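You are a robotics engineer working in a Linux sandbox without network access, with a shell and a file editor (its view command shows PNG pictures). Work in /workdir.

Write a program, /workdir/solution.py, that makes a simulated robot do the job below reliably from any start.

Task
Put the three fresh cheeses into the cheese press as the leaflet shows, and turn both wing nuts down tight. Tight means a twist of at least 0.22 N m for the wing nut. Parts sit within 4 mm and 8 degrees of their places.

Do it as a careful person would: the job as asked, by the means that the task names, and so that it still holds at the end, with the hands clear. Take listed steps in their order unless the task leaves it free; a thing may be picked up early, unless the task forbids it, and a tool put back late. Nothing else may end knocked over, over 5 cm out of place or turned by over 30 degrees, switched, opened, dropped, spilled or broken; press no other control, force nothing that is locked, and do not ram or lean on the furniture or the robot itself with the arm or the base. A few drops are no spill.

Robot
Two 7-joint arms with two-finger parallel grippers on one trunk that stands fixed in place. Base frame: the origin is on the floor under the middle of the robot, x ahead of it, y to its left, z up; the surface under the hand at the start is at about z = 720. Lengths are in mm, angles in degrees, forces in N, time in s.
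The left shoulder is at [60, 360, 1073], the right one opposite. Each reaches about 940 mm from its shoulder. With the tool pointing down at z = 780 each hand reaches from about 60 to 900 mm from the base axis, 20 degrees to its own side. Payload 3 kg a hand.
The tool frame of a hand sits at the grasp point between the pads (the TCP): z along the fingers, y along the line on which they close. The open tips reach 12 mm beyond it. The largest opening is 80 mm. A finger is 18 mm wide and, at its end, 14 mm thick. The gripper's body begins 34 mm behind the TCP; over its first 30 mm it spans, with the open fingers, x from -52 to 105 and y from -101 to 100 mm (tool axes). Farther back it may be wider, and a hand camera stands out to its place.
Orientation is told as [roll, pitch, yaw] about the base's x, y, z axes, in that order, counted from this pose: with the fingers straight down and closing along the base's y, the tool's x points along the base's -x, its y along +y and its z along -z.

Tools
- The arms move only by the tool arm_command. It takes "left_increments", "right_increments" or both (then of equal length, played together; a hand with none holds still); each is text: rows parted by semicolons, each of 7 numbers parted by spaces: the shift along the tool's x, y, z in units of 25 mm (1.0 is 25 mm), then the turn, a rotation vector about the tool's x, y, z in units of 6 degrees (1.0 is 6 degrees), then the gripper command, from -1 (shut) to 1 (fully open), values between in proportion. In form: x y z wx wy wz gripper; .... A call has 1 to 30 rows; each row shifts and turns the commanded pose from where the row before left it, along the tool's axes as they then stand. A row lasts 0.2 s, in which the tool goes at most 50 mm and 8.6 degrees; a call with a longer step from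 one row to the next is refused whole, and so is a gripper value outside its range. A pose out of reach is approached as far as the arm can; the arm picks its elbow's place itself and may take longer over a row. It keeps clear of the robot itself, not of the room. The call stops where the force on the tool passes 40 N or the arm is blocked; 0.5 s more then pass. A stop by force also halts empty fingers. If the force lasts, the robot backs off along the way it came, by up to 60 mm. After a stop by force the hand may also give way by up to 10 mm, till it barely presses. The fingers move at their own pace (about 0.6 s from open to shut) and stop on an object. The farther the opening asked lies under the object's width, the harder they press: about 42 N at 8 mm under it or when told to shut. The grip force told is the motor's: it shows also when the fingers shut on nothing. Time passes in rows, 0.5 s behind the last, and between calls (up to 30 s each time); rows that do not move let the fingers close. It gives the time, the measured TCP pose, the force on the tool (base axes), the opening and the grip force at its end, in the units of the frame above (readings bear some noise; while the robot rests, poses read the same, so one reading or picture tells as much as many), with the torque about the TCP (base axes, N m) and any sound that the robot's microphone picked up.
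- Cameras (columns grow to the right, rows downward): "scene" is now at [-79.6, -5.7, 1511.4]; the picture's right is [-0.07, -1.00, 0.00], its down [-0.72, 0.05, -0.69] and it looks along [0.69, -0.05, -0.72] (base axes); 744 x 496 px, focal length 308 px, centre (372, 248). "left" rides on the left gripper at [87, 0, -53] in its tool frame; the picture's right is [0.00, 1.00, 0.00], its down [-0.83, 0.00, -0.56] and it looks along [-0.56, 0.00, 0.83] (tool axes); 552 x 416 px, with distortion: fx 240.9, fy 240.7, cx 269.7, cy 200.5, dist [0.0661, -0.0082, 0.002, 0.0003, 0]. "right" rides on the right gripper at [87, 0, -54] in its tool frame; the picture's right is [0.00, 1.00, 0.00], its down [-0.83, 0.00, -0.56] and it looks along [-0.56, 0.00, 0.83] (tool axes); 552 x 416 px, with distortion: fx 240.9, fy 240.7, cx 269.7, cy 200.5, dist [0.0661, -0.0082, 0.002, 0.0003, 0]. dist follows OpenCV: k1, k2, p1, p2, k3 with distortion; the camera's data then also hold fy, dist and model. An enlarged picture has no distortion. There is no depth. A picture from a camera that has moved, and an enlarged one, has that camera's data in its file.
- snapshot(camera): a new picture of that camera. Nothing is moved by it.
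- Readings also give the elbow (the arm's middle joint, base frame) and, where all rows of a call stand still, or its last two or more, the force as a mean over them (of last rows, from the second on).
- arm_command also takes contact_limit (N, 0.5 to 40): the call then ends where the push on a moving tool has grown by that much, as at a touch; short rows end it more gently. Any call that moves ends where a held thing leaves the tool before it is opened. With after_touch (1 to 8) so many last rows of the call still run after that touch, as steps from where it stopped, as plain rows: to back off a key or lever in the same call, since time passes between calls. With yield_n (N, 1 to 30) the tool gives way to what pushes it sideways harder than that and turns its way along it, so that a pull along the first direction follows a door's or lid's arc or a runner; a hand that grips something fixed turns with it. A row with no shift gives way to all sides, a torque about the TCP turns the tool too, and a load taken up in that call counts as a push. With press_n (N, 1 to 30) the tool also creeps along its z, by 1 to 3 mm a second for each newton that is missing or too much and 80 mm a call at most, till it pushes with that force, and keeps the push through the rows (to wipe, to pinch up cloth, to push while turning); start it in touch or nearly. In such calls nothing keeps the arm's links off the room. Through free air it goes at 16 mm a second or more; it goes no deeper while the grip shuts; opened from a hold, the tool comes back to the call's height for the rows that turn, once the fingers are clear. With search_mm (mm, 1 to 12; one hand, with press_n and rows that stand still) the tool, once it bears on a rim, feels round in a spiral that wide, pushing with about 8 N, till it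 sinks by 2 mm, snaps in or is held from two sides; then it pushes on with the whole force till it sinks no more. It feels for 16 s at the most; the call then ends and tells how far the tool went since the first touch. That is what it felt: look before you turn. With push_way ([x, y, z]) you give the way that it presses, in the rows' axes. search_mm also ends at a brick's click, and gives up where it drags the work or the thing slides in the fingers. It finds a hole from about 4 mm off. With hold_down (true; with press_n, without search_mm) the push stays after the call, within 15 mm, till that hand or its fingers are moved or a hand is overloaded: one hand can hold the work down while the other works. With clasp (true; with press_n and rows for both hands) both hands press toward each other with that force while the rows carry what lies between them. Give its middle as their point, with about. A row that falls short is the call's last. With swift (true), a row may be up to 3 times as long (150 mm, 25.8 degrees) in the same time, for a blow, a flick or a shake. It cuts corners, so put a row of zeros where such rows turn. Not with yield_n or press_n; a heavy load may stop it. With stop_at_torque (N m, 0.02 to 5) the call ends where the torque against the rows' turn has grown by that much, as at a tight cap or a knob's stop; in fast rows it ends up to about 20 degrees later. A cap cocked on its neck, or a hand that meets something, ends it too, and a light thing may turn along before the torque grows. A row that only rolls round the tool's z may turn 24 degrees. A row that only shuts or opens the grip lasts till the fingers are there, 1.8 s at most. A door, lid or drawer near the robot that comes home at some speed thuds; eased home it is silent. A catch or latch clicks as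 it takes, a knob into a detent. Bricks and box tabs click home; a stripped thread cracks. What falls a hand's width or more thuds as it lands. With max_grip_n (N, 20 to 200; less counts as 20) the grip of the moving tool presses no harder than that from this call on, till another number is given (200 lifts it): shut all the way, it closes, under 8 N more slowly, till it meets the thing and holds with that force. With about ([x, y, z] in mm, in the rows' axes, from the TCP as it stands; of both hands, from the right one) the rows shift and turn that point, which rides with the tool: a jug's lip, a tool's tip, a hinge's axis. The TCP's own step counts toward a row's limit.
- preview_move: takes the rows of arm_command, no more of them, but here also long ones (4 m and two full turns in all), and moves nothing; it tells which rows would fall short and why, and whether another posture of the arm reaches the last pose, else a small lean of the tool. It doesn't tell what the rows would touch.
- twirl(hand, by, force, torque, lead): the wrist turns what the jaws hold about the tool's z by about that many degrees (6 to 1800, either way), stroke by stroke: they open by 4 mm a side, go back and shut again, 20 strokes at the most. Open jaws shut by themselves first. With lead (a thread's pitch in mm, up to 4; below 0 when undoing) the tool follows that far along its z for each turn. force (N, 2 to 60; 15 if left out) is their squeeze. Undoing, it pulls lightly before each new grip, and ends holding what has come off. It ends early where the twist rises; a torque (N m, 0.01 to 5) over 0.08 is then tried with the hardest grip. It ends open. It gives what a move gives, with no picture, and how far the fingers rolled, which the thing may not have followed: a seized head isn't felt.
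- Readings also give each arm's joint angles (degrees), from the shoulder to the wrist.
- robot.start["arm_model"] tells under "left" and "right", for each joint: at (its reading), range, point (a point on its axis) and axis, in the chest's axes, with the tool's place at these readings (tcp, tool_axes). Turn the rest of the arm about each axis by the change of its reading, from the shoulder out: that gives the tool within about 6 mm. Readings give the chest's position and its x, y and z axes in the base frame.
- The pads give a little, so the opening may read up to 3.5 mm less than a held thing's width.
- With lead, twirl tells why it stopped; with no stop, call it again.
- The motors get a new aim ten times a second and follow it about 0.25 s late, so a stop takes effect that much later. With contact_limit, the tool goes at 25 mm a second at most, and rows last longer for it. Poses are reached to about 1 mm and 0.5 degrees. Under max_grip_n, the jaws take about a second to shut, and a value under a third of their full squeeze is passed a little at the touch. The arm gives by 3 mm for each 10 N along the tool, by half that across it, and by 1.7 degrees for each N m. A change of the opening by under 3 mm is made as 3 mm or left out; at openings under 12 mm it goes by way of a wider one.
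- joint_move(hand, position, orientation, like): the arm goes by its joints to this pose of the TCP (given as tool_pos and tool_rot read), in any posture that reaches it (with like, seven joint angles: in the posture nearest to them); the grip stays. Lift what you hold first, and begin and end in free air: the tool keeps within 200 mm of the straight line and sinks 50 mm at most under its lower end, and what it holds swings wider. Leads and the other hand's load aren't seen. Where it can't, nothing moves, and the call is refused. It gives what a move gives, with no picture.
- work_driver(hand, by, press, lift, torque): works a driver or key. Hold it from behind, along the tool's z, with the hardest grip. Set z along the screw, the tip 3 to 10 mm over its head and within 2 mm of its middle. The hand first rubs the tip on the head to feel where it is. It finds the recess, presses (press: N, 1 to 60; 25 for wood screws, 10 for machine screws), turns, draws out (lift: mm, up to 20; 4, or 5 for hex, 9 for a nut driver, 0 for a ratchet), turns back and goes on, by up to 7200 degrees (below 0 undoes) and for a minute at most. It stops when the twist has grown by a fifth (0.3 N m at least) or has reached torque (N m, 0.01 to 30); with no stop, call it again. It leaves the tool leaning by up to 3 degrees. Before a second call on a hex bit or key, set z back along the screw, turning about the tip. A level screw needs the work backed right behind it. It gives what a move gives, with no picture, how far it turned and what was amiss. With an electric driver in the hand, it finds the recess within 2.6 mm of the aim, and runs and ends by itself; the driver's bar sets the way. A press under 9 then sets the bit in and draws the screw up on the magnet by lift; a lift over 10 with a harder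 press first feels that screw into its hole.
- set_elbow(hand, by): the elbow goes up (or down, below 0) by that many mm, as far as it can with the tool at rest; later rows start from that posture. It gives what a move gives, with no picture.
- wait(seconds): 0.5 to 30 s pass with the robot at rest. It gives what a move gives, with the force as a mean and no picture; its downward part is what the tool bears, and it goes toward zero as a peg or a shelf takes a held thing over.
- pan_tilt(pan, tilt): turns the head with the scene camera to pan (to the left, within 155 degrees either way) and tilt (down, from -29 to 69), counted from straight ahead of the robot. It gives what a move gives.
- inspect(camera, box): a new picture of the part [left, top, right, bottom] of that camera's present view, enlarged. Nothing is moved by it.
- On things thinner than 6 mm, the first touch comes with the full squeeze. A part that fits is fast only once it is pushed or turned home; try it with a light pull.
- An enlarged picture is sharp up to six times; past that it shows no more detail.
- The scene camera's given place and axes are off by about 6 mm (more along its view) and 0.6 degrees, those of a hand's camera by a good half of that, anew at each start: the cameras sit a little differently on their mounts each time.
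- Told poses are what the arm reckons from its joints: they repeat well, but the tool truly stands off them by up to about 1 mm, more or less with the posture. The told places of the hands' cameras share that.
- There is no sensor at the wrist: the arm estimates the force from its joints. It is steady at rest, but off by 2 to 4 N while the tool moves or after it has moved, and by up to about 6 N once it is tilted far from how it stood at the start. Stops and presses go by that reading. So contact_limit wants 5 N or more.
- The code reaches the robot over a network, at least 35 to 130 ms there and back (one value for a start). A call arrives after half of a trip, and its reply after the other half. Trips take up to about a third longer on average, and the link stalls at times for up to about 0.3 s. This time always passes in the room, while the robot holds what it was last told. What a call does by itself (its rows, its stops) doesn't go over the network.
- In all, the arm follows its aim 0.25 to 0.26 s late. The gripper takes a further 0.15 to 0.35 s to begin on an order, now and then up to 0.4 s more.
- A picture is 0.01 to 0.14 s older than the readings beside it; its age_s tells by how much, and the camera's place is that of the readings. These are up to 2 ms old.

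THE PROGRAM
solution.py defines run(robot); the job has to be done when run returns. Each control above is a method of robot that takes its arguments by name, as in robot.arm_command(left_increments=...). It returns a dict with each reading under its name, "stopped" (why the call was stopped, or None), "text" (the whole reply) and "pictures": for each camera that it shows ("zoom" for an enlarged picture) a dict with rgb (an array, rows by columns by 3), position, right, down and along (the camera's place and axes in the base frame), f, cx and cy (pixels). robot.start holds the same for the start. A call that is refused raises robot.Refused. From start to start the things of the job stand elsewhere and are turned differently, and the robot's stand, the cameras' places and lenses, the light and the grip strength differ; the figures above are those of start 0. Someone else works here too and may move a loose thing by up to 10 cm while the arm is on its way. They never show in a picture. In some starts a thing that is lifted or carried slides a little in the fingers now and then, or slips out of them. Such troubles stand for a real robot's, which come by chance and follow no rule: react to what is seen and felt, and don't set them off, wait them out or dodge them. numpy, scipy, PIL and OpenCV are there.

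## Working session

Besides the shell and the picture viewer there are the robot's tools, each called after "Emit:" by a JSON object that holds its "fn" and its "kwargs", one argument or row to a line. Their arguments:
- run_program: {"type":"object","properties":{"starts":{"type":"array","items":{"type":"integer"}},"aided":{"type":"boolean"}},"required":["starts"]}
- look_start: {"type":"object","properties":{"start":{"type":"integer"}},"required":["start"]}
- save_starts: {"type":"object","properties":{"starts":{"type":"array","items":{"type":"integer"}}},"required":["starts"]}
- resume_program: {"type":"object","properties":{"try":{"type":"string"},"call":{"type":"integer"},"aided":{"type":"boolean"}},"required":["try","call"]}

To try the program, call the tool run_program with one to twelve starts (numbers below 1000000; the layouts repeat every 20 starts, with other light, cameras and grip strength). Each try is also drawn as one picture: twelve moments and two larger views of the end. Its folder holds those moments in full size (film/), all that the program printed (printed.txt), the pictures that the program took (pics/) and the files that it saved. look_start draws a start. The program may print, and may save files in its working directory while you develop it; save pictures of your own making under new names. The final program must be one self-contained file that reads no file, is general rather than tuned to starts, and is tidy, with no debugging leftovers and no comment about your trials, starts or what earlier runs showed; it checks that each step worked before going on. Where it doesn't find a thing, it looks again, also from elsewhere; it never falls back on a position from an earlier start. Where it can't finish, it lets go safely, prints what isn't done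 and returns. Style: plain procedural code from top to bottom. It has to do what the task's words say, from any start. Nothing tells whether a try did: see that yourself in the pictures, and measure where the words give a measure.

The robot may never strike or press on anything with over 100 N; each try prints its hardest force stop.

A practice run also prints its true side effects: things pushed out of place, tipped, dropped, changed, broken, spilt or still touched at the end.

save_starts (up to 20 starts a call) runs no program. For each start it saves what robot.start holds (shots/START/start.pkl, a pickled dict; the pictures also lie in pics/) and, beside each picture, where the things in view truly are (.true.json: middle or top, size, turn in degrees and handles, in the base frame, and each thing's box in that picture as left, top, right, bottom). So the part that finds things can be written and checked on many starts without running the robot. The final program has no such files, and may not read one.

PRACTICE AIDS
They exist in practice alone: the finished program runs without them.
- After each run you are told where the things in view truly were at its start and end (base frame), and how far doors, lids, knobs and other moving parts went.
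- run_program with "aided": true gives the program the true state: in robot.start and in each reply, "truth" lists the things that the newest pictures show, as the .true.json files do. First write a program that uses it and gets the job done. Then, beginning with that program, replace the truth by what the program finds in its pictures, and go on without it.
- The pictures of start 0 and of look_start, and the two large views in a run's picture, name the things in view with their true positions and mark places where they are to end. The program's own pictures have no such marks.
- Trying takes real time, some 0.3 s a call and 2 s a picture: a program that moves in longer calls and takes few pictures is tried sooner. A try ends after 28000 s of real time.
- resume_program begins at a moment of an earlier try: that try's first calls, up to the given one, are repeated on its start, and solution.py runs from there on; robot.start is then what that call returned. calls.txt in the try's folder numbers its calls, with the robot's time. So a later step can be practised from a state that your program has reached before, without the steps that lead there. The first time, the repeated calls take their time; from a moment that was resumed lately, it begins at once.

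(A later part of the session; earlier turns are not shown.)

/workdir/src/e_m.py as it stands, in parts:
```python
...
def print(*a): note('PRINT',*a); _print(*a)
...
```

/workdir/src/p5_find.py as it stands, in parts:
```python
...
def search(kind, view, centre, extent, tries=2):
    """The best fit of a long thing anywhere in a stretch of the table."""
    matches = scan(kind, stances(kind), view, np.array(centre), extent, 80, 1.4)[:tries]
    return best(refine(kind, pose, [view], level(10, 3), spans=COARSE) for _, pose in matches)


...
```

Emit:
{"fn": "run_program", "kwargs": {
  "starts": [60,63,65,66,67,68,69,71,61,62,64,70],
  "aided": true
}}

```text
start 60: the program crashed; ended at 688 s after 484 calls; force stops 0; side effects: none; picture: runs/043_start60/film.png
truly, at the start (base frame, mm): press bed middle [801.0, -42.0, 802.0], turned 88.0 degrees; cheese mould middle [678.0, 165.0, 761.0], turned -90.0 degrees; fresh cheese middle [718.0, -280.0, 752.0], turned -79.0 degrees; wooden follower middle [753.0, 192.0, 751.0], turned -100.0 degrees; cheese mould middle [678.0, 255.0, 761.0], turned -90.0 degrees; fresh cheese middle [817.0, -484.0, 746.0], turned 15.0 degrees; wooden follower middle [831.0, 253.0, 751.0], turned -169.0 degrees; cheese mould middle [612.0, 408.0, 756.0], turned 75.0 degrees; fresh cheese middle [791.0, -363.0, 750.0], turned -157.0 degrees; wooden follower middle [757.0, 399.0, 747.0], turned 70.0 degrees; press beam middle [663.0, -45.0, 751.0], turned -90.0 degrees; wing nut middle [615.0, -334.0, 729.0], turned -179.0 degrees; wing nut middle [674.0, -477.0, 731.0], turned -177.0 degrees; draining board middle [735.0, -45.0, 731.0], turned -90.0 degrees
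truly, at the end (base frame, mm): press bed middle [801.0, -42.0, 802.0], turned 88.0 degrees; cheese mould middle [678.0, 165.0, 761.0], turned -90.0 degrees; fresh cheese middle [718.0, -280.0, 752.0], turned -79.0 degrees; wooden follower middle [753.0, 192.0, 751.0], turned -100.0 degrees; cheese mould middle [678.0, 255.0, 761.0], turned -90.0 degrees; fresh cheese middle [817.0, -484.0, 746.0], turned 15.0 degrees; wooden follower middle [831.0, 253.0, 751.0], turned -169.0 degrees; cheese mould middle [612.0, 408.0, 756.0], turned 75.0 degrees; fresh cheese middle [791.0, -363.0, 750.0], turned -157.0 degrees; wooden follower middle [757.0, 399.0, 747.0], turned 70.0 degrees; press beam middle [663.0, -45.0, 751.0], turned -90.0 degrees; wing nut middle [580.0, -7.0, 729.0], turned -59.0 degrees; wing nut middle [674.0, -477.0, 731.0], turned -177.0 degrees; draining board middle [735.0, -45.0, 731.0], turned -90.0 degrees; wrapped cheese middle [595.0, -720.0, 740.0], turned -94.0 degrees; pasta box middle [690.0, -740.0, 750.0], turned -87.0 degrees
Traceback (most recent call last):
  File "solution.py", line 1985, in run
    dump(); note('real %.0f'%(time.time()-_W0))
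                                          ^^^
NameError: name '_W0' is not defined. Did you mean: '_T0'?

start 63: the program crashed; ended at 736 s after 484 calls; force stops 0; side effects: none; picture: runs/043_start63/film.png
truly, at the start (base frame, mm): press bed middle [754.0, 44.0, 802.0], turned -90.0 degrees; cheese mould middle [680.0, 249.0, 761.0], turned 92.0 degrees; fresh cheese middle [583.0, -173.0, 747.0], turned -98.0 degrees; wooden follower middle [825.0, 262.0, 749.0], turned 115.0 degrees; cheese mould middle [648.0, 343.0, 761.0], turned -90.0 degrees; fresh cheese middle [719.0, -164.0, 750.0], turned -61.0 degrees; wooden follower middle [840.0, 364.0, 746.0], turned 159.0 degrees; cheese mould middle [574.0, 440.0, 757.0], turned 48.0 degrees; fresh cheese middle [654.0, -357.0, 752.0], turned 58.0 degrees; wooden follower middle [582.0, 246.0, 749.0], turned 84.0 degrees; press beam middle [632.0, 43.0, 751.0], turned -90.0 degrees; wing nut middle [802.0, -165.0, 739.0], turned 125.0 degrees; wing nut middle [832.0, -350.0, 729.0], turned -102.0 degrees; draining board middle [704.0, 43.0, 731.0], turned -90.0 degrees
truly, at the end (base frame, mm): press bed middle [754.0, 44.0, 802.0], turned -90.0 degrees; cheese mould middle [680.0, 249.0, 761.0], turned 92.0 degrees; fresh cheese middle [583.0, -173.0, 747.0], turned -98.0 degrees; wooden follower middle [825.0, 262.0, 749.0], turned 115.0 degrees; cheese mould middle [648.0, 343.0, 761.0], turned -90.0 degrees; fresh cheese middle [719.0, -164.0, 750.0], turned -61.0 degrees; wooden follower middle [840.0, 364.0, 746.0], turned 159.0 degrees; cheese mould middle [574.0, 440.0, 757.0], turned 48.0 degrees; fresh cheese middle [654.0, -357.0, 752.0], turned 58.0 degrees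; wooden follower middle [582.0, 246.0, 749.0], turned 84.0 degrees; press beam middle [632.0, 43.0, 751.0], turned -90.0 degrees; wing nut middle [550.0, -1.0, 729.0], turned -90.0 degrees; wing nut middle [832.0, -350.0, 729.0], turned -102.0 degrees; draining board middle [704.0, 43.0, 731.0], turned -90.0 degrees
Traceback (most recent call last):
  File "solution.py", line 1985, in run
    dump(); note('real %.0f'%(time.time()-_W0))
                                          ^^^
NameError: name '_W0' is not defined. Did you mean: '_T0'?

start 65: the program crashed; ended at 812 s after 505 calls; force stops 0; side effects: none; picture: runs/043_start65/film.png
truly, at the start (base frame, mm): press bed middle [747.0, -41.0, 802.0], turned -93.0 degrees; cheese mould middle [835.0, 272.0, 759.0], turned -139.0 degrees; fresh cheese middle [763.0, -240.0, 750.0], turned -154.0 degrees; wooden follower middle [754.0, 149.0, 751.0], turned 98.0 degrees; cheese mould middle [690.0, 265.0, 761.0], turned -93.0 degrees; fresh cheese middle [727.0, -488.0, 745.0], turned -39.0 degrees; wooden follower middle [833.0, 171.0, 747.0], turned 81.0 degrees; cheese mould middle [578.0, 356.0, 756.0], turned -19.0 degrees; fresh cheese middle [662.0, -328.0, 752.0], turned 179.0 degrees; wooden follower middle [749.0, 397.0, 748.0], turned 26.0 degrees; press beam middle [625.0, -36.0, 751.0], turned -93.0 degrees; wing nut middle [662.0, -404.0, 741.0], turned 69.0 degrees; wing nut middle [804.0, -355.0, 729.0], turned -171.0 degrees; draining board middle [697.0, -39.0, 731.0], turned -93.0 degrees
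truly, at the end (base frame, mm): press bed middle [747.0, -41.0, 802.0], turned -93.0 degrees; cheese mould middle [835.0, 272.0, 759.0], turned -139.0 degrees; fresh cheese middle [763.0, -240.0, 750.0], turned -154.0 degrees; wooden follower middle [754.0, 149.0, 751.0], turned 98.0 degrees; cheese mould middle [690.0, 265.0, 761.0], turned -93.0 degrees; fresh cheese middle [727.0, -488.0, 745.0], turned -39.0 degrees; wooden follower middle [834.0, 171.0, 747.0], turned 81.0 degrees; cheese mould middle [578.0, 356.0, 756.0], turned -19.0 degrees; fresh cheese middle [662.0, -328.0, 752.0], turned 179.0 degrees; wooden follower middle [749.0, 397.0, 748.0], turned 26.0 degrees; press beam middle [625.0, -36.0, 751.0], turned -93.0 degrees; wing nut middle [544.0, 5.0, 729.0], turned -93.0 degrees; wing nut middle [804.0, -355.0, 729.0], turned -171.0 degrees; draining board middle [697.0, -39.0, 731.0], turned -93.0 degrees
Traceback (most recent call last):
  File "solution.py", line 1985, in run
    dump(); note('real %.0f'%(time.time()-_W0))
                                          ^^^
NameError: name '_W0' is not defined. Did you mean: '_T0'?

start 66: the program crashed; ended at 778 s after 492 calls; force stops 0; side effects: none; picture: runs/043_start66/film.png
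truly, at the start (base frame, mm): press bed middle [772.0, 47.0, 802.0], turned -90.0 degrees; cheese mould middle [584.0, 151.0, 756.0], turned -1.0 degrees; fresh cheese middle [791.0, -292.0, 750.0], turned 109.0 degrees; wooden follower middle [756.0, 331.0, 751.0], turned -85.0 degrees; cheese mould middle [668.0, 347.0, 761.0], turned -90.0 degrees; fresh cheese middle [585.0, -195.0, 745.0], turned 141.0 degrees; wooden follower middle [851.0, 357.0, 747.0], turned 130.0 degrees; cheese mould middle [649.0, 468.0, 761.0], turned 114.0 degrees; fresh cheese middle [586.0, -330.0, 745.0], turned -2.0 degrees; wooden follower middle [780.0, 464.0, 751.0], turned 169.0 degrees; press beam middle [650.0, 47.0, 751.0], turned -90.0 degrees; wing nut middle [793.0, -396.0, 729.0], turned -26.0 degrees; wing nut middle [603.0, -267.0, 729.0], turned 125.0 degrees; draining board middle [722.0, 47.0, 731.0], turned -90.0 degrees
truly, at the end (base frame, mm): press bed middle [772.0, 47.0, 802.0], turned -90.0 degrees; cheese mould middle [584.0, 151.0, 756.0], turned -1.0 degrees; fresh cheese middle [791.0, -292.0, 750.0], turned 109.0 degrees; wooden follower middle [756.0, 331.0, 751.0], turned -85.0 degrees; cheese mould middle [668.0, 347.0, 761.0], turned -90.0 degrees; fresh cheese middle [585.0, -195.0, 745.0], turned 141.0 degrees; wooden follower middle [851.0, 357.0, 747.0], turned 130.0 degrees; cheese mould middle [649.0, 468.0, 761.0], turned 114.0 degrees; fresh cheese middle [586.0, -330.0, 745.0], turned -2.0 degrees; wooden follower middle [780.0, 464.0, 751.0], turned 169.0 degrees; press beam middle [650.0, 47.0, 751.0], turned -90.0 degrees; wing nut middle [793.0, -396.0, 729.0], turned -26.0 degrees; wing nut middle [570.0, 52.0, 729.0], turned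 -119.0 degrees; draining board middle [722.0, 47.0, 731.0], turned -90.0 degrees; wrapped cheese middle [595.0, -620.0, 740.0], turned -94.0 degrees; pasta box middle [690.0, -640.0, 750.0], turned -87.0 degrees
Traceback (most recent call last):
  File "solution.py", line 1985, in run
    dump(); note('real %.0f'%(time.time()-_W0))
                                          ^^^
NameError: name '_W0' is not defined. Did you mean: '_T0'?

start 67: the program crashed; ended at 756 s after 484 calls; force stops 0; side effects: none; picture: runs/043_start67/film.png
truly, at the start (base frame, mm): press bed middle [758.0, -12.0, 802.0], turned -97.0 degrees; cheese mould middle [641.0, 159.0, 761.0], turned -176.0 degrees; fresh cheese middle [587.0, -248.0, 746.0], turned 179.0 degrees; wooden follower middle [848.0, 266.0, 747.0], turned -82.0 degrees; cheese mould middle [591.0, 256.0, 758.0], turned -176.0 degrees; fresh cheese middle [811.0, -410.0, 750.0], turned 138.0 degrees; wooden follower middle [854.0, 383.0, 741.0], turned -86.0 degrees; cheese mould middle [681.0, 395.0, 756.0], turned -138.0 degrees; fresh cheese middle [709.0, -337.0, 752.0], turned -88.0 degrees; wooden follower middle [757.0, 193.0, 751.0], turned -133.0 degrees; press beam middle [643.0, -55.0, 751.0], turned -91.0 degrees; wing nut middle [712.0, -484.0, 731.0], turned 157.0 degrees; wing nut middle [718.0, -274.0, 738.0], turned 86.0 degrees; draining board middle [715.0, -55.0, 731.0], turned -91.0 degrees; cheese press leaflet middle [975.0, -118.0, 853.0], turned -96.0 degrees
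truly, at the end (base frame, mm): press bed middle [758.0, -12.0, 802.0], turned -97.0 degrees; cheese mould middle [641.0, 159.0, 761.0], turned -176.0 degrees; fresh cheese middle [587.0, -248.0, 746.0], turned 179.0 degrees; wooden follower middle [848.0, 266.0, 747.0], turned -82.0 degrees; cheese mould middle [591.0, 256.0, 758.0], turned -176.0 degrees; fresh cheese middle [811.0, -410.0, 750.0], turned 138.0 degrees; wooden follower middle [854.0, 383.0, 741.0], turned -86.0 degrees; cheese mould middle [681.0, 395.0, 756.0], turned -138.0 degrees; fresh cheese middle [709.0, -337.0, 752.0], turned -88.0 degrees; wooden follower middle [757.0, 193.0, 751.0], turned -133.0 degrees; press beam middle [643.0, -55.0, 751.0], turned -91.0 degrees; wing nut middle [712.0, -484.0, 731.0], turned 157.0 degrees; wing nut middle [563.0, -11.0, 729.0], turned -120.0 degrees; draining board middle [715.0, -55.0, 731.0], turned -91.0 degrees; wrapped cheese middle [595.0, -720.0, 740.0], turned -94.0 degrees; cheese press leaflet middle [975.0, -118.0, 853.0], turned -96.0 degrees
the nut has slipped out of the left hand
the nut has slipped out of the right hand
Traceback (most recent call last):
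  File "solution.py", line 1985, in run
    dump(); note('real %.0f'%(time.time()-_W0))
                                          ^^^
NameError: name '_W0' is not defined. Did you mean: '_T0'?

start 68: the program crashed; ended at 709 s after 478 calls; force stops 0; side effects: none; picture: runs/043_start68/film.png
truly, at the start (base frame, mm): press bed middle [782.0, -21.0, 802.0], turned -89.0 degrees; cheese mould middle [858.0, 398.0, 756.0], turned -2.0 degrees; fresh cheese middle [635.0, -350.0, 752.0], turned -55.0 degrees; wooden follower middle [646.0, 185.0, 751.0], turned 118.0 degrees; cheese mould middle [863.0, 180.0, 756.0], turned 71.0 degrees; fresh cheese middle [800.0, -272.0, 750.0], turned 12.0 degrees; wooden follower middle [775.0, 279.0, 751.0], turned -89.0 degrees; cheese mould middle [683.0, 385.0, 761.0], turned -126.0 degrees; fresh cheese middle [816.0, -467.0, 745.0], turned 16.0 degrees; wooden follower middle [641.0, 268.0, 751.0], turned -59.0 degrees; press beam middle [660.0, -23.0, 751.0], turned -89.0 degrees; wing nut middle [705.0, -378.0, 741.0], turned 115.0 degrees; wing nut middle [711.0, -306.0, 741.0], turned -52.0 degrees; draining board middle [732.0, -22.0, 731.0], turned -89.0 degrees
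truly, at the end (base frame, mm): press bed middle [782.0, -21.0, 802.0], turned -89.0 degrees; cheese mould middle [858.0, 398.0, 756.0], turned -2.0 degrees; fresh cheese middle [635.0, -350.0, 752.0], turned -55.0 degrees; wooden follower middle [646.0, 185.0, 751.0], turned 118.0 degrees; cheese mould middle [864.0, 180.0, 756.0], turned 71.0 degrees; fresh cheese middle [800.0, -272.0, 750.0], turned 12.0 degrees; wooden follower middle [775.0, 279.0, 751.0], turned -89.0 degrees; cheese mould middle [683.0, 385.0, 761.0], turned -126.0 degrees; fresh cheese middle [816.0, -467.0, 745.0], turned 16.0 degrees; wooden follower middle [641.0, 268.0, 751.0], turned -59.0 degrees; press beam middle [660.0, -23.0, 751.0], turned -89.0 degrees; wing nut middle [705.0, -378.0, 741.0], turned 115.0 degrees; wing nut middle [579.0, -9.0, 729.0], turned -62.0 degrees; draining board middle [732.0, -22.0, 731.0], turned -89.0 degrees; wrapped cheese middle [595.0, -720.0, 740.0], turned -94.0 degrees; pasta box middle [690.0, -740.0, 750.0], turned -87.0 degrees
the nut has slipped out of the right hand
the nut has slipped out of the right hand
Traceback (most recent call last):
  File "solution.py", line 1985, in run
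    dump(); note('real %.0f'%(time.time()-_W0))
                                          ^^^
NameError: name '_W0' is not defined. Did you mean: '_T0'?

start 69: the program crashed; ended at 758 s after 491 calls; force stops 0; side effects: none; picture: runs/043_start69/film.png
truly, at the start (base frame, mm): press bed middle [749.0, -53.0, 802.0], turned 86.0 degrees; cheese mould middle [709.0, 364.0, 761.0], turned -85.0 degrees; fresh cheese middle [674.0, -487.0, 745.0], turned -160.0 degrees; wooden follower middle [751.0, 258.0, 751.0], turned -18.0 degrees; cheese mould middle [581.0, 387.0, 756.0], turned -75.0 degrees; fresh cheese middle [589.0, -319.0, 745.0], turned -75.0 degrees; wooden follower middle [854.0, 177.0, 746.0], turned -87.0 degrees; cheese mould middle [622.0, 258.0, 761.0], turned -60.0 degrees; fresh cheese middle [729.0, -335.0, 751.0], turned -161.0 degrees; wooden follower middle [856.0, 348.0, 746.0], turned -162.0 degrees; press beam middle [648.0, -40.0, 751.0], turned -90.0 degrees; wing nut middle [773.0, -454.0, 739.0], turned 175.0 degrees; wing nut middle [825.0, -399.0, 739.0], turned -129.0 degrees; draining board middle [720.0, -40.0, 731.0], turned -90.0 degrees; cheese press leaflet middle [996.0, -259.0, 853.0], turned -92.0 degrees
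truly, at the end (base frame, mm): press bed middle [749.0, -53.0, 802.0], turned 86.0 degrees; cheese mould middle [709.0, 364.0, 761.0], turned -85.0 degrees; fresh cheese middle [674.0, -487.0, 745.0], turned -160.0 degrees; wooden follower middle [751.0, 258.0, 751.0], turned -18.0 degrees; cheese mould middle [581.0, 387.0, 756.0], turned -75.0 degrees; fresh cheese middle [589.0, -319.0, 745.0], turned -75.0 degrees; wooden follower middle [854.0, 177.0, 746.0], turned -87.0 degrees; cheese mould middle [622.0, 258.0, 761.0], turned -60.0 degrees; fresh cheese middle [729.0, -335.0, 751.0], turned -161.0 degrees; wooden follower middle [856.0, 348.0, 746.0], turned -162.0 degrees; press beam middle [648.0, -40.0, 751.0], turned -90.0 degrees; wing nut middle [773.0, -454.0, 739.0], turned 175.0 degrees; wing nut middle [569.0, 54.0, 729.0], turned -60.0 degrees; draining board middle [720.0, -40.0, 731.0], turned -90.0 degrees
Traceback (most recent call last):
  File "solution.py", line 1985, in run
    dump(); note('real %.0f'%(time.time()-_W0))
                                          ^^^
NameError: name '_W0' is not defined. Did you mean: '_T0'?

start 71: the program crashed; ended at 759 s after 487 calls; force stops 0; side effects: none; picture: runs/043_start71/film.png
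truly, at the start (base frame, mm): press bed middle [760.0, -58.0, 802.0], turned -89.0 degrees; cheese mould middle [652.0, 150.0, 761.0], turned -89.0 degrees; fresh cheese middle [775.0, -367.0, 750.0], turned 157.0 degrees; wooden follower middle [731.0, 168.0, 751.0], turned 94.0 degrees; cheese mould middle [582.0, 243.0, 758.0], turned -42.0 degrees; fresh cheese middle [713.0, -287.0, 751.0], turned 10.0 degrees; wooden follower middle [843.0, 240.0, 746.0], turned -17.0 degrees; cheese mould middle [635.0, 378.0, 758.0], turned 99.0 degrees; fresh cheese middle [642.0, -461.0, 752.0], turned 101.0 degrees; wooden follower middle [836.0, 327.0, 747.0], turned -90.0 degrees; press beam middle [638.0, -60.0, 751.0], turned -89.0 degrees; wing nut middle [835.0, -285.0, 729.0], turned -154.0 degrees; wing nut middle [716.0, -478.0, 738.0], turned -39.0 degrees; draining board middle [710.0, -59.0, 731.0], turned -89.0 degrees
truly, at the end (base frame, mm): press bed middle [760.0, -58.0, 802.0], turned -89.0 degrees; cheese mould middle [652.0, 150.0, 761.0], turned -89.0 degrees; fresh cheese middle [775.0, -367.0, 750.0], turned 157.0 degrees; wooden follower middle [731.0, 168.0, 751.0], turned 94.0 degrees; cheese mould middle [581.0, 243.0, 758.0], turned -42.0 degrees; fresh cheese middle [713.0, -287.0, 751.0], turned 10.0 degrees; wooden follower middle [843.0, 240.0, 746.0], turned -17.0 degrees; cheese mould middle [635.0, 378.0, 758.0], turned 99.0 degrees; fresh cheese middle [642.0, -461.0, 752.0], turned 101.0 degrees; wooden follower middle [836.0, 327.0, 747.0], turned -90.0 degrees; press beam middle [638.0, -60.0, 751.0], turned -89.0 degrees; wing nut middle [553.0, -2.0, 729.0], turned -121.0 degrees; wing nut middle [716.0, -478.0, 738.0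], turned -39.0 degrees; draining board middle [710.0, -59.0, 731.0], turned -89.0 degrees; wrapped cheese middle [595.0, -720.0, 740.0], turned -94.0 degrees; pasta box middle [690.0, -740.0, 750.0], turned -87.0 degrees
Traceback (most recent call last):
  File "solution.py", line 1985, in run
    dump(); note('real %.0f'%(time.time()-_W0))
                                          ^^^
NameError: name '_W0' is not defined. Did you mean: '_T0'?

start 61: the program crashed; ended at 714 s after 479 calls; force stops 0; side effects: none; picture: runs/043_start61/film.png
truly, at the start (base frame, mm): press bed middle [779.0, 90.0, 802.0], turned -92.0 degrees; cheese mould middle [649.0, 306.0, 761.0], turned -76.0 degrees; fresh cheese middle [631.0, -122.0, 752.0], turned 80.0 degrees; wooden follower middle [743.0, 356.0, 751.0], turned -35.0 degrees; cheese mould middle [605.0, 475.0, 756.0], turned 87.0 degrees; fresh cheese middle [663.0, -193.0, 752.0], turned -92.0 degrees; wooden follower middle [838.0, 380.0, 751.0], turned 0.0 degrees; cheese mould middle [750.0, 481.0, 761.0], turned -75.0 degrees; fresh cheese middle [583.0, -246.0, 745.0], turned 116.0 degrees; wooden follower middle [657.0, 388.0, 751.0], turned 79.0 degrees; press beam middle [657.0, 95.0, 751.0], turned -92.0 degrees; wing nut middle [843.0, -176.0, 729.0], turned 83.0 degrees
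truly, at the end (base frame, mm): press bed middle [779.0, 90.0, 802.0], turned -92.0 degrees; cheese mould middle [649.0, 306.0, 761.0], turned -76.0 degrees; fresh cheese middle [631.0, -122.0, 752.0], turned 80.0 degrees; wooden follower middle [743.0, 356.0, 751.0], turned -35.0 degrees; cheese mould middle [605.0, 475.0, 756.0], turned 87.0 degrees; fresh cheese middle [663.0, -193.0, 752.0], turned -92.0 degrees; wooden follower middle [838.0, 380.0, 751.0], turned 0.0 degrees; cheese mould middle [750.0, 481.0, 761.0], turned -75.0 degrees; fresh cheese middle [583.0, -246.0, 745.0], turned 116.0 degrees; wooden follower middle [657.0, 388.0, 751.0], turned 79.0 degrees; press beam middle [657.0, 95.0, 751.0], turned -92.0 degrees; wing nut middle [571.0, -1.0, 729.0], turned -92.0 degrees; wing nut middle [796.0, -307.0, 739.0], turned 77.0 degrees; draining board middle [729.0, 92.0, 731.0], turned -92.0 degrees; cheese press leaflet middle [997.0, -75.0, 853.0], turned -92.0 degrees
Traceback (most recent call last):
  File "solution.py", line 1985, in run
    dump(); note('real %.0f'%(time.time()-_W0))
                                          ^^^
NameError: name '_W0' is not defined. Did you mean: '_T0'?

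start 62: the program crashed; ended at 748 s after 488 calls; force stops 0; side effects: none; picture: runs/043_start62/film.png
truly, at the start (base frame, mm): press bed middle [769.0, -72.0, 802.0], turned -88.0 degrees; cheese mould middle [669.0, 162.0, 761.0], turned 19.0 degrees; fresh cheese middle [630.0, -331.0, 752.0], turned -170.0 degrees; wooden follower middle [774.0, 121.0, 751.0], turned -3.0 degrees; cheese mould middle [839.0, 321.0, 757.0], turned 6.0 degrees; fresh cheese middle [722.0, -363.0, 752.0], turned -86.0 degrees; wooden follower middle [645.0, 378.0, 741.0], turned 26.0 degrees; cheese mould middle [671.0, 259.0, 761.0], turned 164.0 degrees; fresh cheese middle [797.0, -289.0, 750.0], turned 97.0 degrees; wooden follower middle [777.0, 242.0, 751.0], turned -14.0 degrees; press beam middle [647.0, -76.0, 751.0], turned -88.0 degrees; wing nut middle [822.0, -393.0, 739.0], turned 162.0 degrees; wing nut middle [825.0, -467.0, 739.0], turned -120.0 degrees; draining board middle [719.0, -74.0, 731.0], turned -88.0 degrees
truly, at the end (base frame, mm): press bed middle [769.0, -72.0, 802.0], turned -88.0 degrees; cheese mould middle [669.0, 162.0, 761.0], turned 19.0 degrees; fresh cheese middle [630.0, -331.0, 752.0], turned -170.0 degrees; wooden follower middle [774.0, 121.0, 751.0], turned -3.0 degrees; cheese mould middle [839.0, 321.0, 757.0], turned 6.0 degrees; fresh cheese middle [722.0, -363.0, 752.0], turned -86.0 degrees; wooden follower middle [645.0, 378.0, 741.0], turned 26.0 degrees; cheese mould middle [671.0, 259.0, 761.0], turned 164.0 degrees; fresh cheese middle [797.0, -289.0, 750.0], turned 97.0 degrees; wooden follower middle [777.0, 242.0, 751.0], turned -14.0 degrees; press beam middle [647.0, -76.0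, 751.0], turned -88.0 degrees; wing nut middle [564.0, 48.0, 729.0], turned -120.0 degrees; wing nut middle [825.0, -467.0, 739.0], turned -120.0 degrees; draining board middle [719.0, -74.0, 731.0], turned -88.0 degrees; wrapped cheese middle [595.0, -720.0, 740.0], turned -94.0 degrees; pasta box middle [690.0, -740.0, 750.0], turned -87.0 degrees
the nut has slipped out of the right hand
Traceback (most recent call last):
  File "solution.py", line 1985, in run
    dump(); note('real %.0f'%(time.time()-_W0))
                                          ^^^
NameError: name '_W0' is not defined. Did you mean: '_T0'?

start 64: the program crashed; ended at 653 s after 461 calls; force stops 0; side effects: none; picture: runs/043_start64/film.png
truly, at the start (base frame, mm): press bed middle [820.0, -90.0, 802.0], turned -90.0 degrees; cheese mould middle [699.0, 136.0, 761.0], turned -179.0 degrees; fresh cheese middle [700.0, -286.0, 752.0], turned 36.0 degrees; wooden follower middle [638.0, 38.0, 746.0], turned -2.0 degrees; cheese mould middle [795.0, 159.0, 761.0], turned 125.0 degrees; fresh cheese middle [798.0, -530.0, 746.0], turned -32.0 degrees; wooden follower middle [901.0, 153.0, 747.0], turned -51.0 degrees; cheese mould middle [745.0, 359.0, 756.0], turned 12.0 degrees; fresh cheese middle [712.0, -369.0, 752.0], turned 22.0 degrees; wooden follower middle [832.0, 345.0, 748.0], turned 34.0 degrees; press beam middle [698.0, -90.0, 751.0], turned -90.0 degrees; wing nut middle [636.0, -504.0, 729.0], turned 95.0 degrees; wing nut middle [783.0, -363.0, 739.0], turned 16.0 degrees; draining board middle [770.0, -90.0, 731.0], turned -90.0 degrees
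truly, at the end (base frame, mm): press bed middle [820.0, -90.0, 802.0], turned -90.0 degrees; cheese mould middle [699.0, 136.0, 761.0], turned -179.0 degrees; fresh cheese middle [700.0, -286.0, 752.0], turned 36.0 degrees; wooden follower middle [637.0, 38.0, 746.0], turned -2.0 degrees; cheese mould middle [795.0, 159.0, 761.0], turned 125.0 degrees; fresh cheese middle [798.0, -530.0, 746.0], turned -32.0 degrees; wooden follower middle [901.0, 153.0, 746.0], turned -51.0 degrees; cheese mould middle [745.0, 359.0, 756.0], turned 12.0 degrees; fresh cheese middle [756.0, -426.0, 752.0], turned 26.0 degrees; wooden follower middle [832.0, 345.0, 748.0], turned 34.0 degrees; press beam middle [698.0, -90.0, 751.0], turned -90.0 degrees; wing nut middle [636.0, -504.0, 729.0], turned 95.0 degrees; wing nut middle [617.0, -69.0, 729.0], turned -90.0 degrees; draining board middle [770.0, -90.0, 731.0], turned -90.0 degrees
a nut is not where it was
Traceback (most recent call last):
  File "solution.py", line 1985, in run
    dump(); note('real %.0f'%(time.time()-_W0))
                                          ^^^
NameError: name '_W0' is not defined. Did you mean: '_T0'?

start 70: the program crashed; ended at 736 s after 487 calls; force stops 0; side effects: none; picture: runs/043_start70/film.png
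truly, at the start (base frame, mm): press bed middle [816.0, -109.0, 802.0], turned -92.0 degrees; cheese mould middle [779.0, 199.0, 761.0], turned 3.0 degrees; fresh cheese middle [754.0, -328.0, 752.0], turned -89.0 degrees; wooden follower middle [693.0, 200.0, 751.0], turned -7.0 degrees; cheese mould middle [910.0, 147.0, 756.0], turned 178.0 degrees; fresh cheese middle [745.0, -417.0, 752.0], turned -172.0 degrees; wooden follower middle [908.0, 293.0, 747.0], turned 21.0 degrees; cheese mould middle [721.0, 316.0, 761.0], turned 26.0 degrees; fresh cheese middle [665.0, -461.0, 752.0], turned 169.0 degrees; wooden follower middle [639.0, 122.0, 746.0], turned -4.0 degrees; press beam middle [694.0, -105.0, 751.0], turned -92.0 degrees; wing nut middle [674.0, -549.0, 729.0], turned -46.0 degrees; wing nut middle [849.0, -306.0, 739.0], turned -40.0 degrees; draining board middle [766.0, -107.0, 731.0], turned -92.0 degrees
truly, at the end (base frame, mm): press bed middle [816.0, -109.0, 802.0], turned -92.0 degrees; cheese mould middle [779.0, 199.0, 761.0], turned 3.0 degrees; fresh cheese middle [754.0, -328.0, 752.0], turned -89.0 degrees; wooden follower middle [693.0, 200.0, 751.0], turned -7.0 degrees; cheese mould middle [911.0, 147.0, 756.0], turned 178.0 degrees; wooden follower middle [908.0, 293.0, 747.0], turned 21.0 degrees; cheese mould middle [721.0, 316.0, 761.0], turned 26.0 degrees; fresh cheese middle [665.0, -461.0, 752.0], turned 169.0 degrees; wooden follower middle [639.0, 122.0, 746.0], turned -4.0 degrees; press beam middle [694.0, -105.0, 751.0], turned -92.0 degrees; wing nut middle [674.0, -549.0, 729.0], turned -46.0 degrees; wing nut middle [616.0, -1.0, 729.0], turned -122.0 degrees; draining board middle [766.0, -107.0, 731.0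], turned -92.0 degrees
Traceback (most recent call last):
  File "solution.py", line 1985, in run
    dump(); note('real %.0f'%(time.time()-_W0))
                                          ^^^
NameError: name '_W0' is not defined. Did you mean: '_T0'?
```

```bash
cd /workdir; cat > dev/grips.py <<'E'
import glob,re,sys,collections
rows=[]
for f in sorted(glob.glob('/workdir/runs/%s*/notes.txt'%sys.argv[1])):
    cur=None
    for l in open(f):
        if 'TRY' in l: cur=dict(run=f.split('/')[-2][-2:],t=l.split()[0],sk=l.split()[3],roll=l.split()[5],touch='',res='',err='',hold=''); rows.append(cur)
        if not cur: continue
        if 'choose ->' in l and not cur['hold']: cur['hold']=re.search(r'(left|right).*hold (.*) cpu',l).expand(r'\1 \2')
        if 'examine' in l: cur['err']=re.search(r'ERR (\[.*\])',l).group(1)
        if 'STOP' in l and 'as much' in l: cur['touch']='T'
        if 'RESULT' in l or 'PRINT' in l: cur['res']=l.split(None,2)[2].strip(); cur=None
import numpy as np
for sk in ('0','0.25','0.5'):
    R=[r for r in rows if r['sk']==sk]; ok=[r for r in R if '->' in r['res']]
    print('== skew',sk,len(R),'ok',len(ok),'nohold',sum('nohold' in r['res'] for r in R),'touch',sum(r['touch']=='T' for r in R))
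    for r in R:
        if '->' not in r['res'] and 'nohold' not in r['res']: print('  FAIL',r['run'],r['t'],r['roll'],r['hold'],r['err'],r['touch'],r['res'])
    for r in ok[:12]: print('  ',r['run'],r['roll'],r['hold'][:24],r['err'],r['touch'],r['res'][5:])
    V=np.array([[float(x) for x in re.findall(r'-?\d+\.\d*',r['res'])] for r in ok])
    print('  mean',V.mean(0).round(1),'\n  sd',V.std(0).round(1),'\n  drift',np.abs(V[:,5:]-V[:,:5]).max(0).round(1),np.median(np.abs(V[:,5:]-V[:,:5]),0).round(1))
print(collections.Counter(abs(int(r['roll'])) for r in rows))
E
python3 dev/grips.py 043; grep -h -A4 'w 11 ' runs/043*/notes.txt | grep grip | awk '{print $3}' | sort -n | tr '\n' ' '
```

```text
== skew 0 59 ok 0 nohold 59 touch 0
10.1 10.3 10.3 10.3 10.3 10.4 10.4 10.4 10.4 10.4 10.4 10.4 10.4 10.4 10.4 10.4 10.4 10.4 10.4 10.4 10.4 10.4 10.4 10.4 10.4 10.4 10.4 10.4 10.4 10.4 10.4 10.4 10.4 10.4 10.4 10.4 10.4 10.4 10.4 10.4 10.4 10.4 10.4 10.4 10.4 10.4 10.4 10.4 10.4 10.4 10.4 10.4 10.4 10.4 10.4 10.4 10.4 10.4 10.4 10.4 10.4 10.4 10.4 10.4 10.4 10.4 10.4 10.4 10.4 10.4 10.4 10.4 10.4 10.4 10.4 10.4 10.4 10.4 10.4 10.4 10.4 10.4 10.4 10.4 10.4 10.4 10.4 10.4 10.4 10.4 10.4 10.5 10.5 10.5 10.5 10.5 10.5 10.5 10.5 10.5 10.5 10.5 10.5 10.5 10.5 10.5 10.5 10.5 10.5 10.5 10.5 10.5 10.5 10.5 10.5 10.5 10.5 10.5 10.5 10.5 10.5 10.5 10.5 10.5 10.5 10.5 10.5 10.5 10.5 10.5 10.5 10.5 10.5 10.6 10.6 10.6 10.6 10.6 10.6 10.6 10.6 10.6 10.6 10.6 10.6 10.6 10.6 10.7 10.7 10.7 10.7 10.7 10.7 10.7 10.7 10.7 10.7 10.7 10.7 10.7 10.7 10.7 10.7 10.8 12.2 /workdir/dev/grips.py:20: RuntimeWarning: Mean of empty slice.
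  print('  mean',V.mean(0).round(1),'\n  sd',V.std(0).round(1),'\n  drift',np.abs(V[:,5:]-V[:,:5]).max(0).round(1),np.median(np.abs(V[:,5:]-V[:,:5]),0).round(1))
numpy/_core/_methods.py:144: RuntimeWarning: invalid value encountered in scalar divide
  ret = ret.dtype.type(ret / rcount)
numpy/_core/_methods.py:222: RuntimeWarning: Degrees of freedom <= 0 for slice
  ret = _var(a, axis=axis, dtype=dtype, out=out, ddof=ddof,
numpy/_core/_methods.py:180: RuntimeWarning: invalid value encountered in divide
  arrmean = um.true_divide(arrmean, div, out=arrmean,
numpy/_core/_methods.py:214: RuntimeWarning: invalid value encountered in scalar divide
  ret = ret.dtype.type(ret / rcount)
Traceback (most recent call last):
  File "/workdir/dev/grips.py", line 20, in <module>
    print('  mean',V.mean(0).round(1),'\n  sd',V.std(0).round(1),'\n  drift',np.abs(V[:,5:]-V[:,:5]).max(0).round(1),np.median(np.abs(V[:,5:]-V[:,:5]),0).round(1))
                                                                                    ~^^^^^^
IndexError: too many indices for array: array is 1-dimensional, but 2 were indexed
```

```bash
cd /workdir; ls; wc -l src/*.py; cat mk.sh; cp -r src bak/src_$(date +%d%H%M); cat dev/grips.py; cat src/e_g.py
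```

```text
a.png
all.txt
b.png
bak
c.png
dev
m_scene.png
mk.sh
pics
runs
shots
solution.py
src
start0
   78 src/dbg.py
   17 src/e_a.py
   16 src/e_b.py
   23 src/e_c.py
   23 src/e_data.py
   45 src/e_g.py
   32 src/e_m.py
   10 src/e_n.py
   16 src/e_t.py
   83 src/p1_geometry.py
  223 src/p2_shapes.py
  262 src/p3_motion.py
  275 src/p4_vision.py
  299 src/p5_find.py
  367 src/p6_handle.py
  129 src/p7_steps.py
  152 src/p8_nuts.py
   72 src/p9_main.py
 2122 total
#!/bin/bash
# mk.sh [extra files]: builds solution.py from the parts plus the given extras
cd /workdir/src; cat p[0-9]*.py "$@" > ../solution.py; python3 -c "import ast;ast.parse(open('/workdir/solution.py').read())"
import glob,re,sys,collections
rows=[]
for f in sorted(glob.glob('/workdir/runs/%s*/notes.txt'%sys.argv[1])):
    cur=None
    for l in open(f):
        if 'TRY' in l: cur=dict(run=f.split('/')[-2][-2:],t=l.split()[0],sk=l.split()[3],roll=l.split()[5],touch='',res='',err='',hold=''); rows.append(cur)
        if not cur: continue
        if 'choose ->' in l and not cur['hold']: cur['hold']=re.search(r'(left|right).*hold (.*) cpu',l).expand(r'\1 \2')
        if 'examine' in l: cur['err']=re.search(r'ERR (\[.*\])',l).group(1)
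        if 'STOP' in l and 'as much' in l: cur['touch']='T'
        if 'RESULT' in l or 'PRINT' in l: cur['res']=l.split(None,2)[2].strip(); cur=None
import numpy as np
for sk in ('0','0.25','0.5'):
    R=[r for r in rows if r['sk']==sk]; ok=[r for r in R if '->' in r['res']]
    print('== skew',sk,len(R),'ok',len(ok),'nohold',sum('nohold' in r['res'] for r in R),'touch',sum(r['touch']=='T' for r in R))
    for r in R:
        if '->' not in r['res'] and 'nohold' not in r['res']: print('  FAIL',r['run'],r['t'],r['roll'],r['hold'],r['err'],r['touch'],r['res'])
    for r in ok[:12]: print('  ',r['run'],r['roll'],r['hold'][:24],r['err'],r['touch'],r['res'][5:])
    V=np.array([[float(x) for x in re.findall(r'-?\d+\.\d*',r['res'])] for r in ok])
    print('  mean',V.mean(0).round(1),'\n  sd',V.std(0).round(1),'\n  drift',np.abs(V[:,5:]-V[:,:5]).max(0).round(1),np.median(np.abs(V[:,5:]-V[:,:5]),0).round(1))
print(collections.Counter(abs(int(r['roll'])) for r in rows))
VAR=SimpleNamespace(skew=0.5,touch=0)
def nut_holds_var(nut):
    up = nut.pose[2, :3]; found=[]
    roll = np.clip(wrap(heading(up) - 90, 180), -24, 24) * (40 < lean(nut.pose) < 140)
    skew=round(roll*VAR.skew); rest=roll-skew
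    for tilt in both_ways(55,67):
        corner = np.array([21, np.clip(rest, -WING_HALF, WING_HALF) if VAR.skew<0.4 else np.clip(skew/4,-WING_HALF,WING_HALF), 0])
        if VAR.skew<0.4: corner[1]=np.sign(roll)*WING_HALF
        frame = shift(14 * Z) @ turn(skew * Z) @ turn(tilt * X) @ ACROSS
        found += pad_holds(0, frame, [14 * Z + corner, 14 * Z - corner], 40, product(np.arange(-6,6.1,1.5), np.arange(1, 11, 0.6)))
    return [o for o in found if up @ o[1][:3, 2] < -0.45]
def tips(hand):
    n=load_of(hand); p=apply(n.grasp,[(21,0,14),(-21,0,14)]); p=p[np.argsort(-p[:,2])]
    return 'low %s high %s'%(p[0,::2].round(1),p[1,::2].round(1))
def run(robot):
    global nut_holds
    begin(robot); get_ready(); find_parts(); save('parts')
    rng=np.random.default_rng(int(robot.start['left_tool_pos'][0]*10))
    plain=nut_holds; k=0; spot=None
    for i in range(14):
        try:
            if k: recover(1)
            k=0
            nut=min(things_of('nut'),key=lambda n:norm(n.pose[:2,3]-(560,0)))
            study(nut)
            ready=70<lean(nut.pose)<105 and nut.pose[2,3]<732 and nut.pose[0,3]<650
            hand=None
            if ready:
                VAR.skew=[0,0.25,0.5][rng.integers(3)]; nut_holds=nut_holds_var
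                roll=wrap(heading(nut.pose[2,:3])-90,180)
                note('TRY skew',VAR.skew,'roll %.0f'%roll)
                try: hand=pick([nut],standing_places(nut))
                finally: nut_holds=plain
                if hand:
                    a=tips(hand); w=opening(hand)
                    for j in range(2):
                        move(hand,shift(20*Z)@tool(hand)); move(hand,shift(-20*Z)@tool(hand)); command('wait',seconds=3)
                    check_load(hand); look_at_load(hand)
                    note('RESULT',hand,a,w,'->',tips(hand),opening(hand))
                else: note('RESULT nohold')
            if not hand: hand=pick([nut],lying_places(nut,(90,))) or pick([nut],lying_places(nut))
            pl=lying_places(nut,(90,)); pl=[pl[j] for j in rng.permutation(len(pl))]
            if not any(put(hand,[p]) for p in pl): set_aside(hand)
        except Trouble as t: print(t); k=1
    dump(); note('real %.0f'%(time.time()-_W0))
```

```bash
cd /workdir; cat src/p8_nuts.py
```

```text
# ---------------------------------------------------------------- screwing the wing nuts

PITCH, PAST_WINGS, LOOSE_HEIGHT = 1.25, 52, 1.2
TWIST = 0.5


def roll(hand, by, step=22.5, **options):
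    """Turns the tool about its own axis, clockwise as seen from above; returns why it stopped early, or None."""
    count = max(1, int(np.ceil(abs(by) / step)))
    poses = [turn(by * row / count * Z) for row in range(count + 1)]
    return command("arm_command", **rows_along(hand, poses), **options)["stopped"]


def roll_left(hand, pose):
    """How far the wrist can still turn clockwise."""
    return attitude(hand, pose)[2] + WRIST_TRAVEL - 20


def wound_back(hand, pose, spin_step):
    """The pose, spun about its axis so that it leaves the wrist the most room to turn clockwise."""
    spun = [pose @ turn(spin * Z) for spin in range(0, 360, spin_step)]
    return max(spun, key=lambda pose: roll_left(hand, pose) * (roll_left(hand, pose) < 2 * WRIST_TRAVEL - 38))


def over_seat(nut):
    return apply(inv(the("bed").pose), nut.pose[:3, 3])[2] - NUT_SEAT


def on_rod(nut, place):
    return norm((nut.pose - seat(place))[:2, 3]) < 4 and -4 < over_seat(nut) < place.entry + 1


def centre_on_rod(nut, place):
    spin = heading((inv(seat(place)) @ nut.pose)[:3, 0])
    nut.pose = seat(place) @ shift(over_seat(nut) * Z) @ turn(spin * Z)


def catch_thread(hand, place):
    """Sets the held nut on a rod and turns it until a light pull no longer lifts it; returns whether it is fast."""
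    nut = load_of(hand)
    for _ in range(3):
        if not on_rod(nut, place):
            pose = wound_back(hand, seat(place) @ inv(nut.grasp), 10)
            move(hand, line_up(hand, place, inv(seat(place)) @ pose), 1.5, contact_limit=5)
        for _ in range(3):
            if over_seat(nut) > 9:
                roll(hand, 30, 6, press_n=4)
        if over_seat(nut) > 11:
            roll(hand, 0, press_n=8, search_mm=3)
        if over_seat(nut) < 11:
            roll(hand, roll_left(hand, tool(hand)), 15, press_n=4, stop_at_torque=TWIST)
        check_load(hand)
        if move(hand, shift(18 * Z) @ tool(hand), 1, contact_limit=6) and over_seat(nut) < 11:
            return True
    return False


def take_hub(hand, nut):
    """Opens past the wings, winds the wrist back and grips the nut's hub, with the fingers just behind its wings."""
    pose = wound_back(hand, nut.pose @ HUB, 180)
    if opening(hand) < PAST_WINGS - 3:
        set_jaws(hand, PAST_WINGS)
    back = roll_left(hand, tool(hand)) - roll_left(hand, pose)
    if abs(back) > 8:
        roll(hand, back)
    move(hand, pose, 5, contact_limit=10)
    set_jaws(hand, 0, 35)
    if not squeezing(hand) or opening(hand) > 24:
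        leave_nut(hand)
        raise Trouble("the fingers have missed the nut's hub")


def leave_nut(hand):
    set_jaws(hand, PAST_WINGS)
    move(hand, shift(50 * Z) @ tool(hand), 12)


def stroke(hand, nut, most, step, **options):
    """Grips a nut anew and turns it on; returns how far the hand went, and whether the twist stopped it."""
    take_hub(hand, nut)
    before = tool(hand)
    stopped = roll(hand, min(most, roll_left(hand, before)), step, stop_at_torque=TWIST, **options)
    turned = roll_left(hand, before) - roll_left(hand, tool(hand))
    followed = max(0, turned - 12) if stopped else turned
    nut.pose = nut.pose @ shift(-PITCH * followed / 360 * Z) @ turn(-followed * Z)
    return turned, bool(stopped)


def run_down(hand, nut):
    """Spins a nut down to just over the beam."""
    while over_seat(nut) > LOOSE_HEIGHT:
        if stroke(hand, nut, 180, 22.5, press_n=3)[1]:
            break


def see_on_rod(hand, nut):
    """Brings the open hand over a nut on its rod, and measures how high the nut stands and how it is turned."""
    park(OTHER[hand])
    set_jaws(hand, PAST_WINGS)
    travel(hand, shift(40 * Z) @ wound_back(hand, nut.pose @ HUB, 180))
    view = picture_of(hand, middle("nut", nut.pose), 42)
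    poses = [nut.pose @ turn(spin * Z) for spin in range(-90, 90, 10)]
    pose, score = best_fit("nut", poses, [view], 12, (2, 2, 1.5, 0.1, 0.1, 5), [nut])
    if score < 0.45:
        raise Trouble("the nut is not seen on its rod")
    nut.pose = pose
    return score


def start_nut(y):
    """Brings a nut onto a rod, unless one has dropped onto it, and spins it down."""
    place = place_for("nut", y)
    if any(on_rod(nut, place) for nut in things_of("nut", True)):
        return
    nut = next((nut for nut in things_of("nut", False) if on_rod(nut, place) and lean(nut.pose) < 20), None)
    if nut:
        hand = nearer_hand(nut.pose[:3, 3])
        centre_on_rod(nut, place)
        see_on_rod(hand, nut)
        take_hub(hand, nut)
        nut.hand, nut.grasp = hand, inv(tool(hand)) @ nut.pose
    else:
        hand = fetch("nut", place)
        nut = load_of(hand)
    if not catch_thread(hand, place):
        raise Trouble("the nut does not take the thread")
    look_at_load(hand)
    move_bed(shift((nut.pose - seat(place))[:3, 3] * (1, 1, 0)) @ the("bed").pose)
    centre_on_rod(nut, place)
    nut.hand, nut.placed = None, True
    run_down(hand, nut)
    leave_nut(hand)


def tighten():
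    """Turns the nuts down by turns, until neither gives way to the twist any more."""
    firm = 0
    for nut in sorted(things_of("nut"), key=lambda nut: nut.pose[1, 3]) * 10:
        hand = nearer_hand(nut.pose[:3, 3])
        see_on_rod(hand, nut)
        if over_seat(nut) > LOOSE_HEIGHT + 1:
            run_down(hand, nut)
        turned, stopped = stroke(hand, nut, 120, 4)
        firm = firm + 1 if stopped and turned < 24 and over_seat(nut) < 3 else 0
        if not stopped:
            stroke(hand, nut, 120, 4)
        leave_nut(hand)
        if firm == 2:
            return
    raise Trouble("the nuts do not come tight")
```

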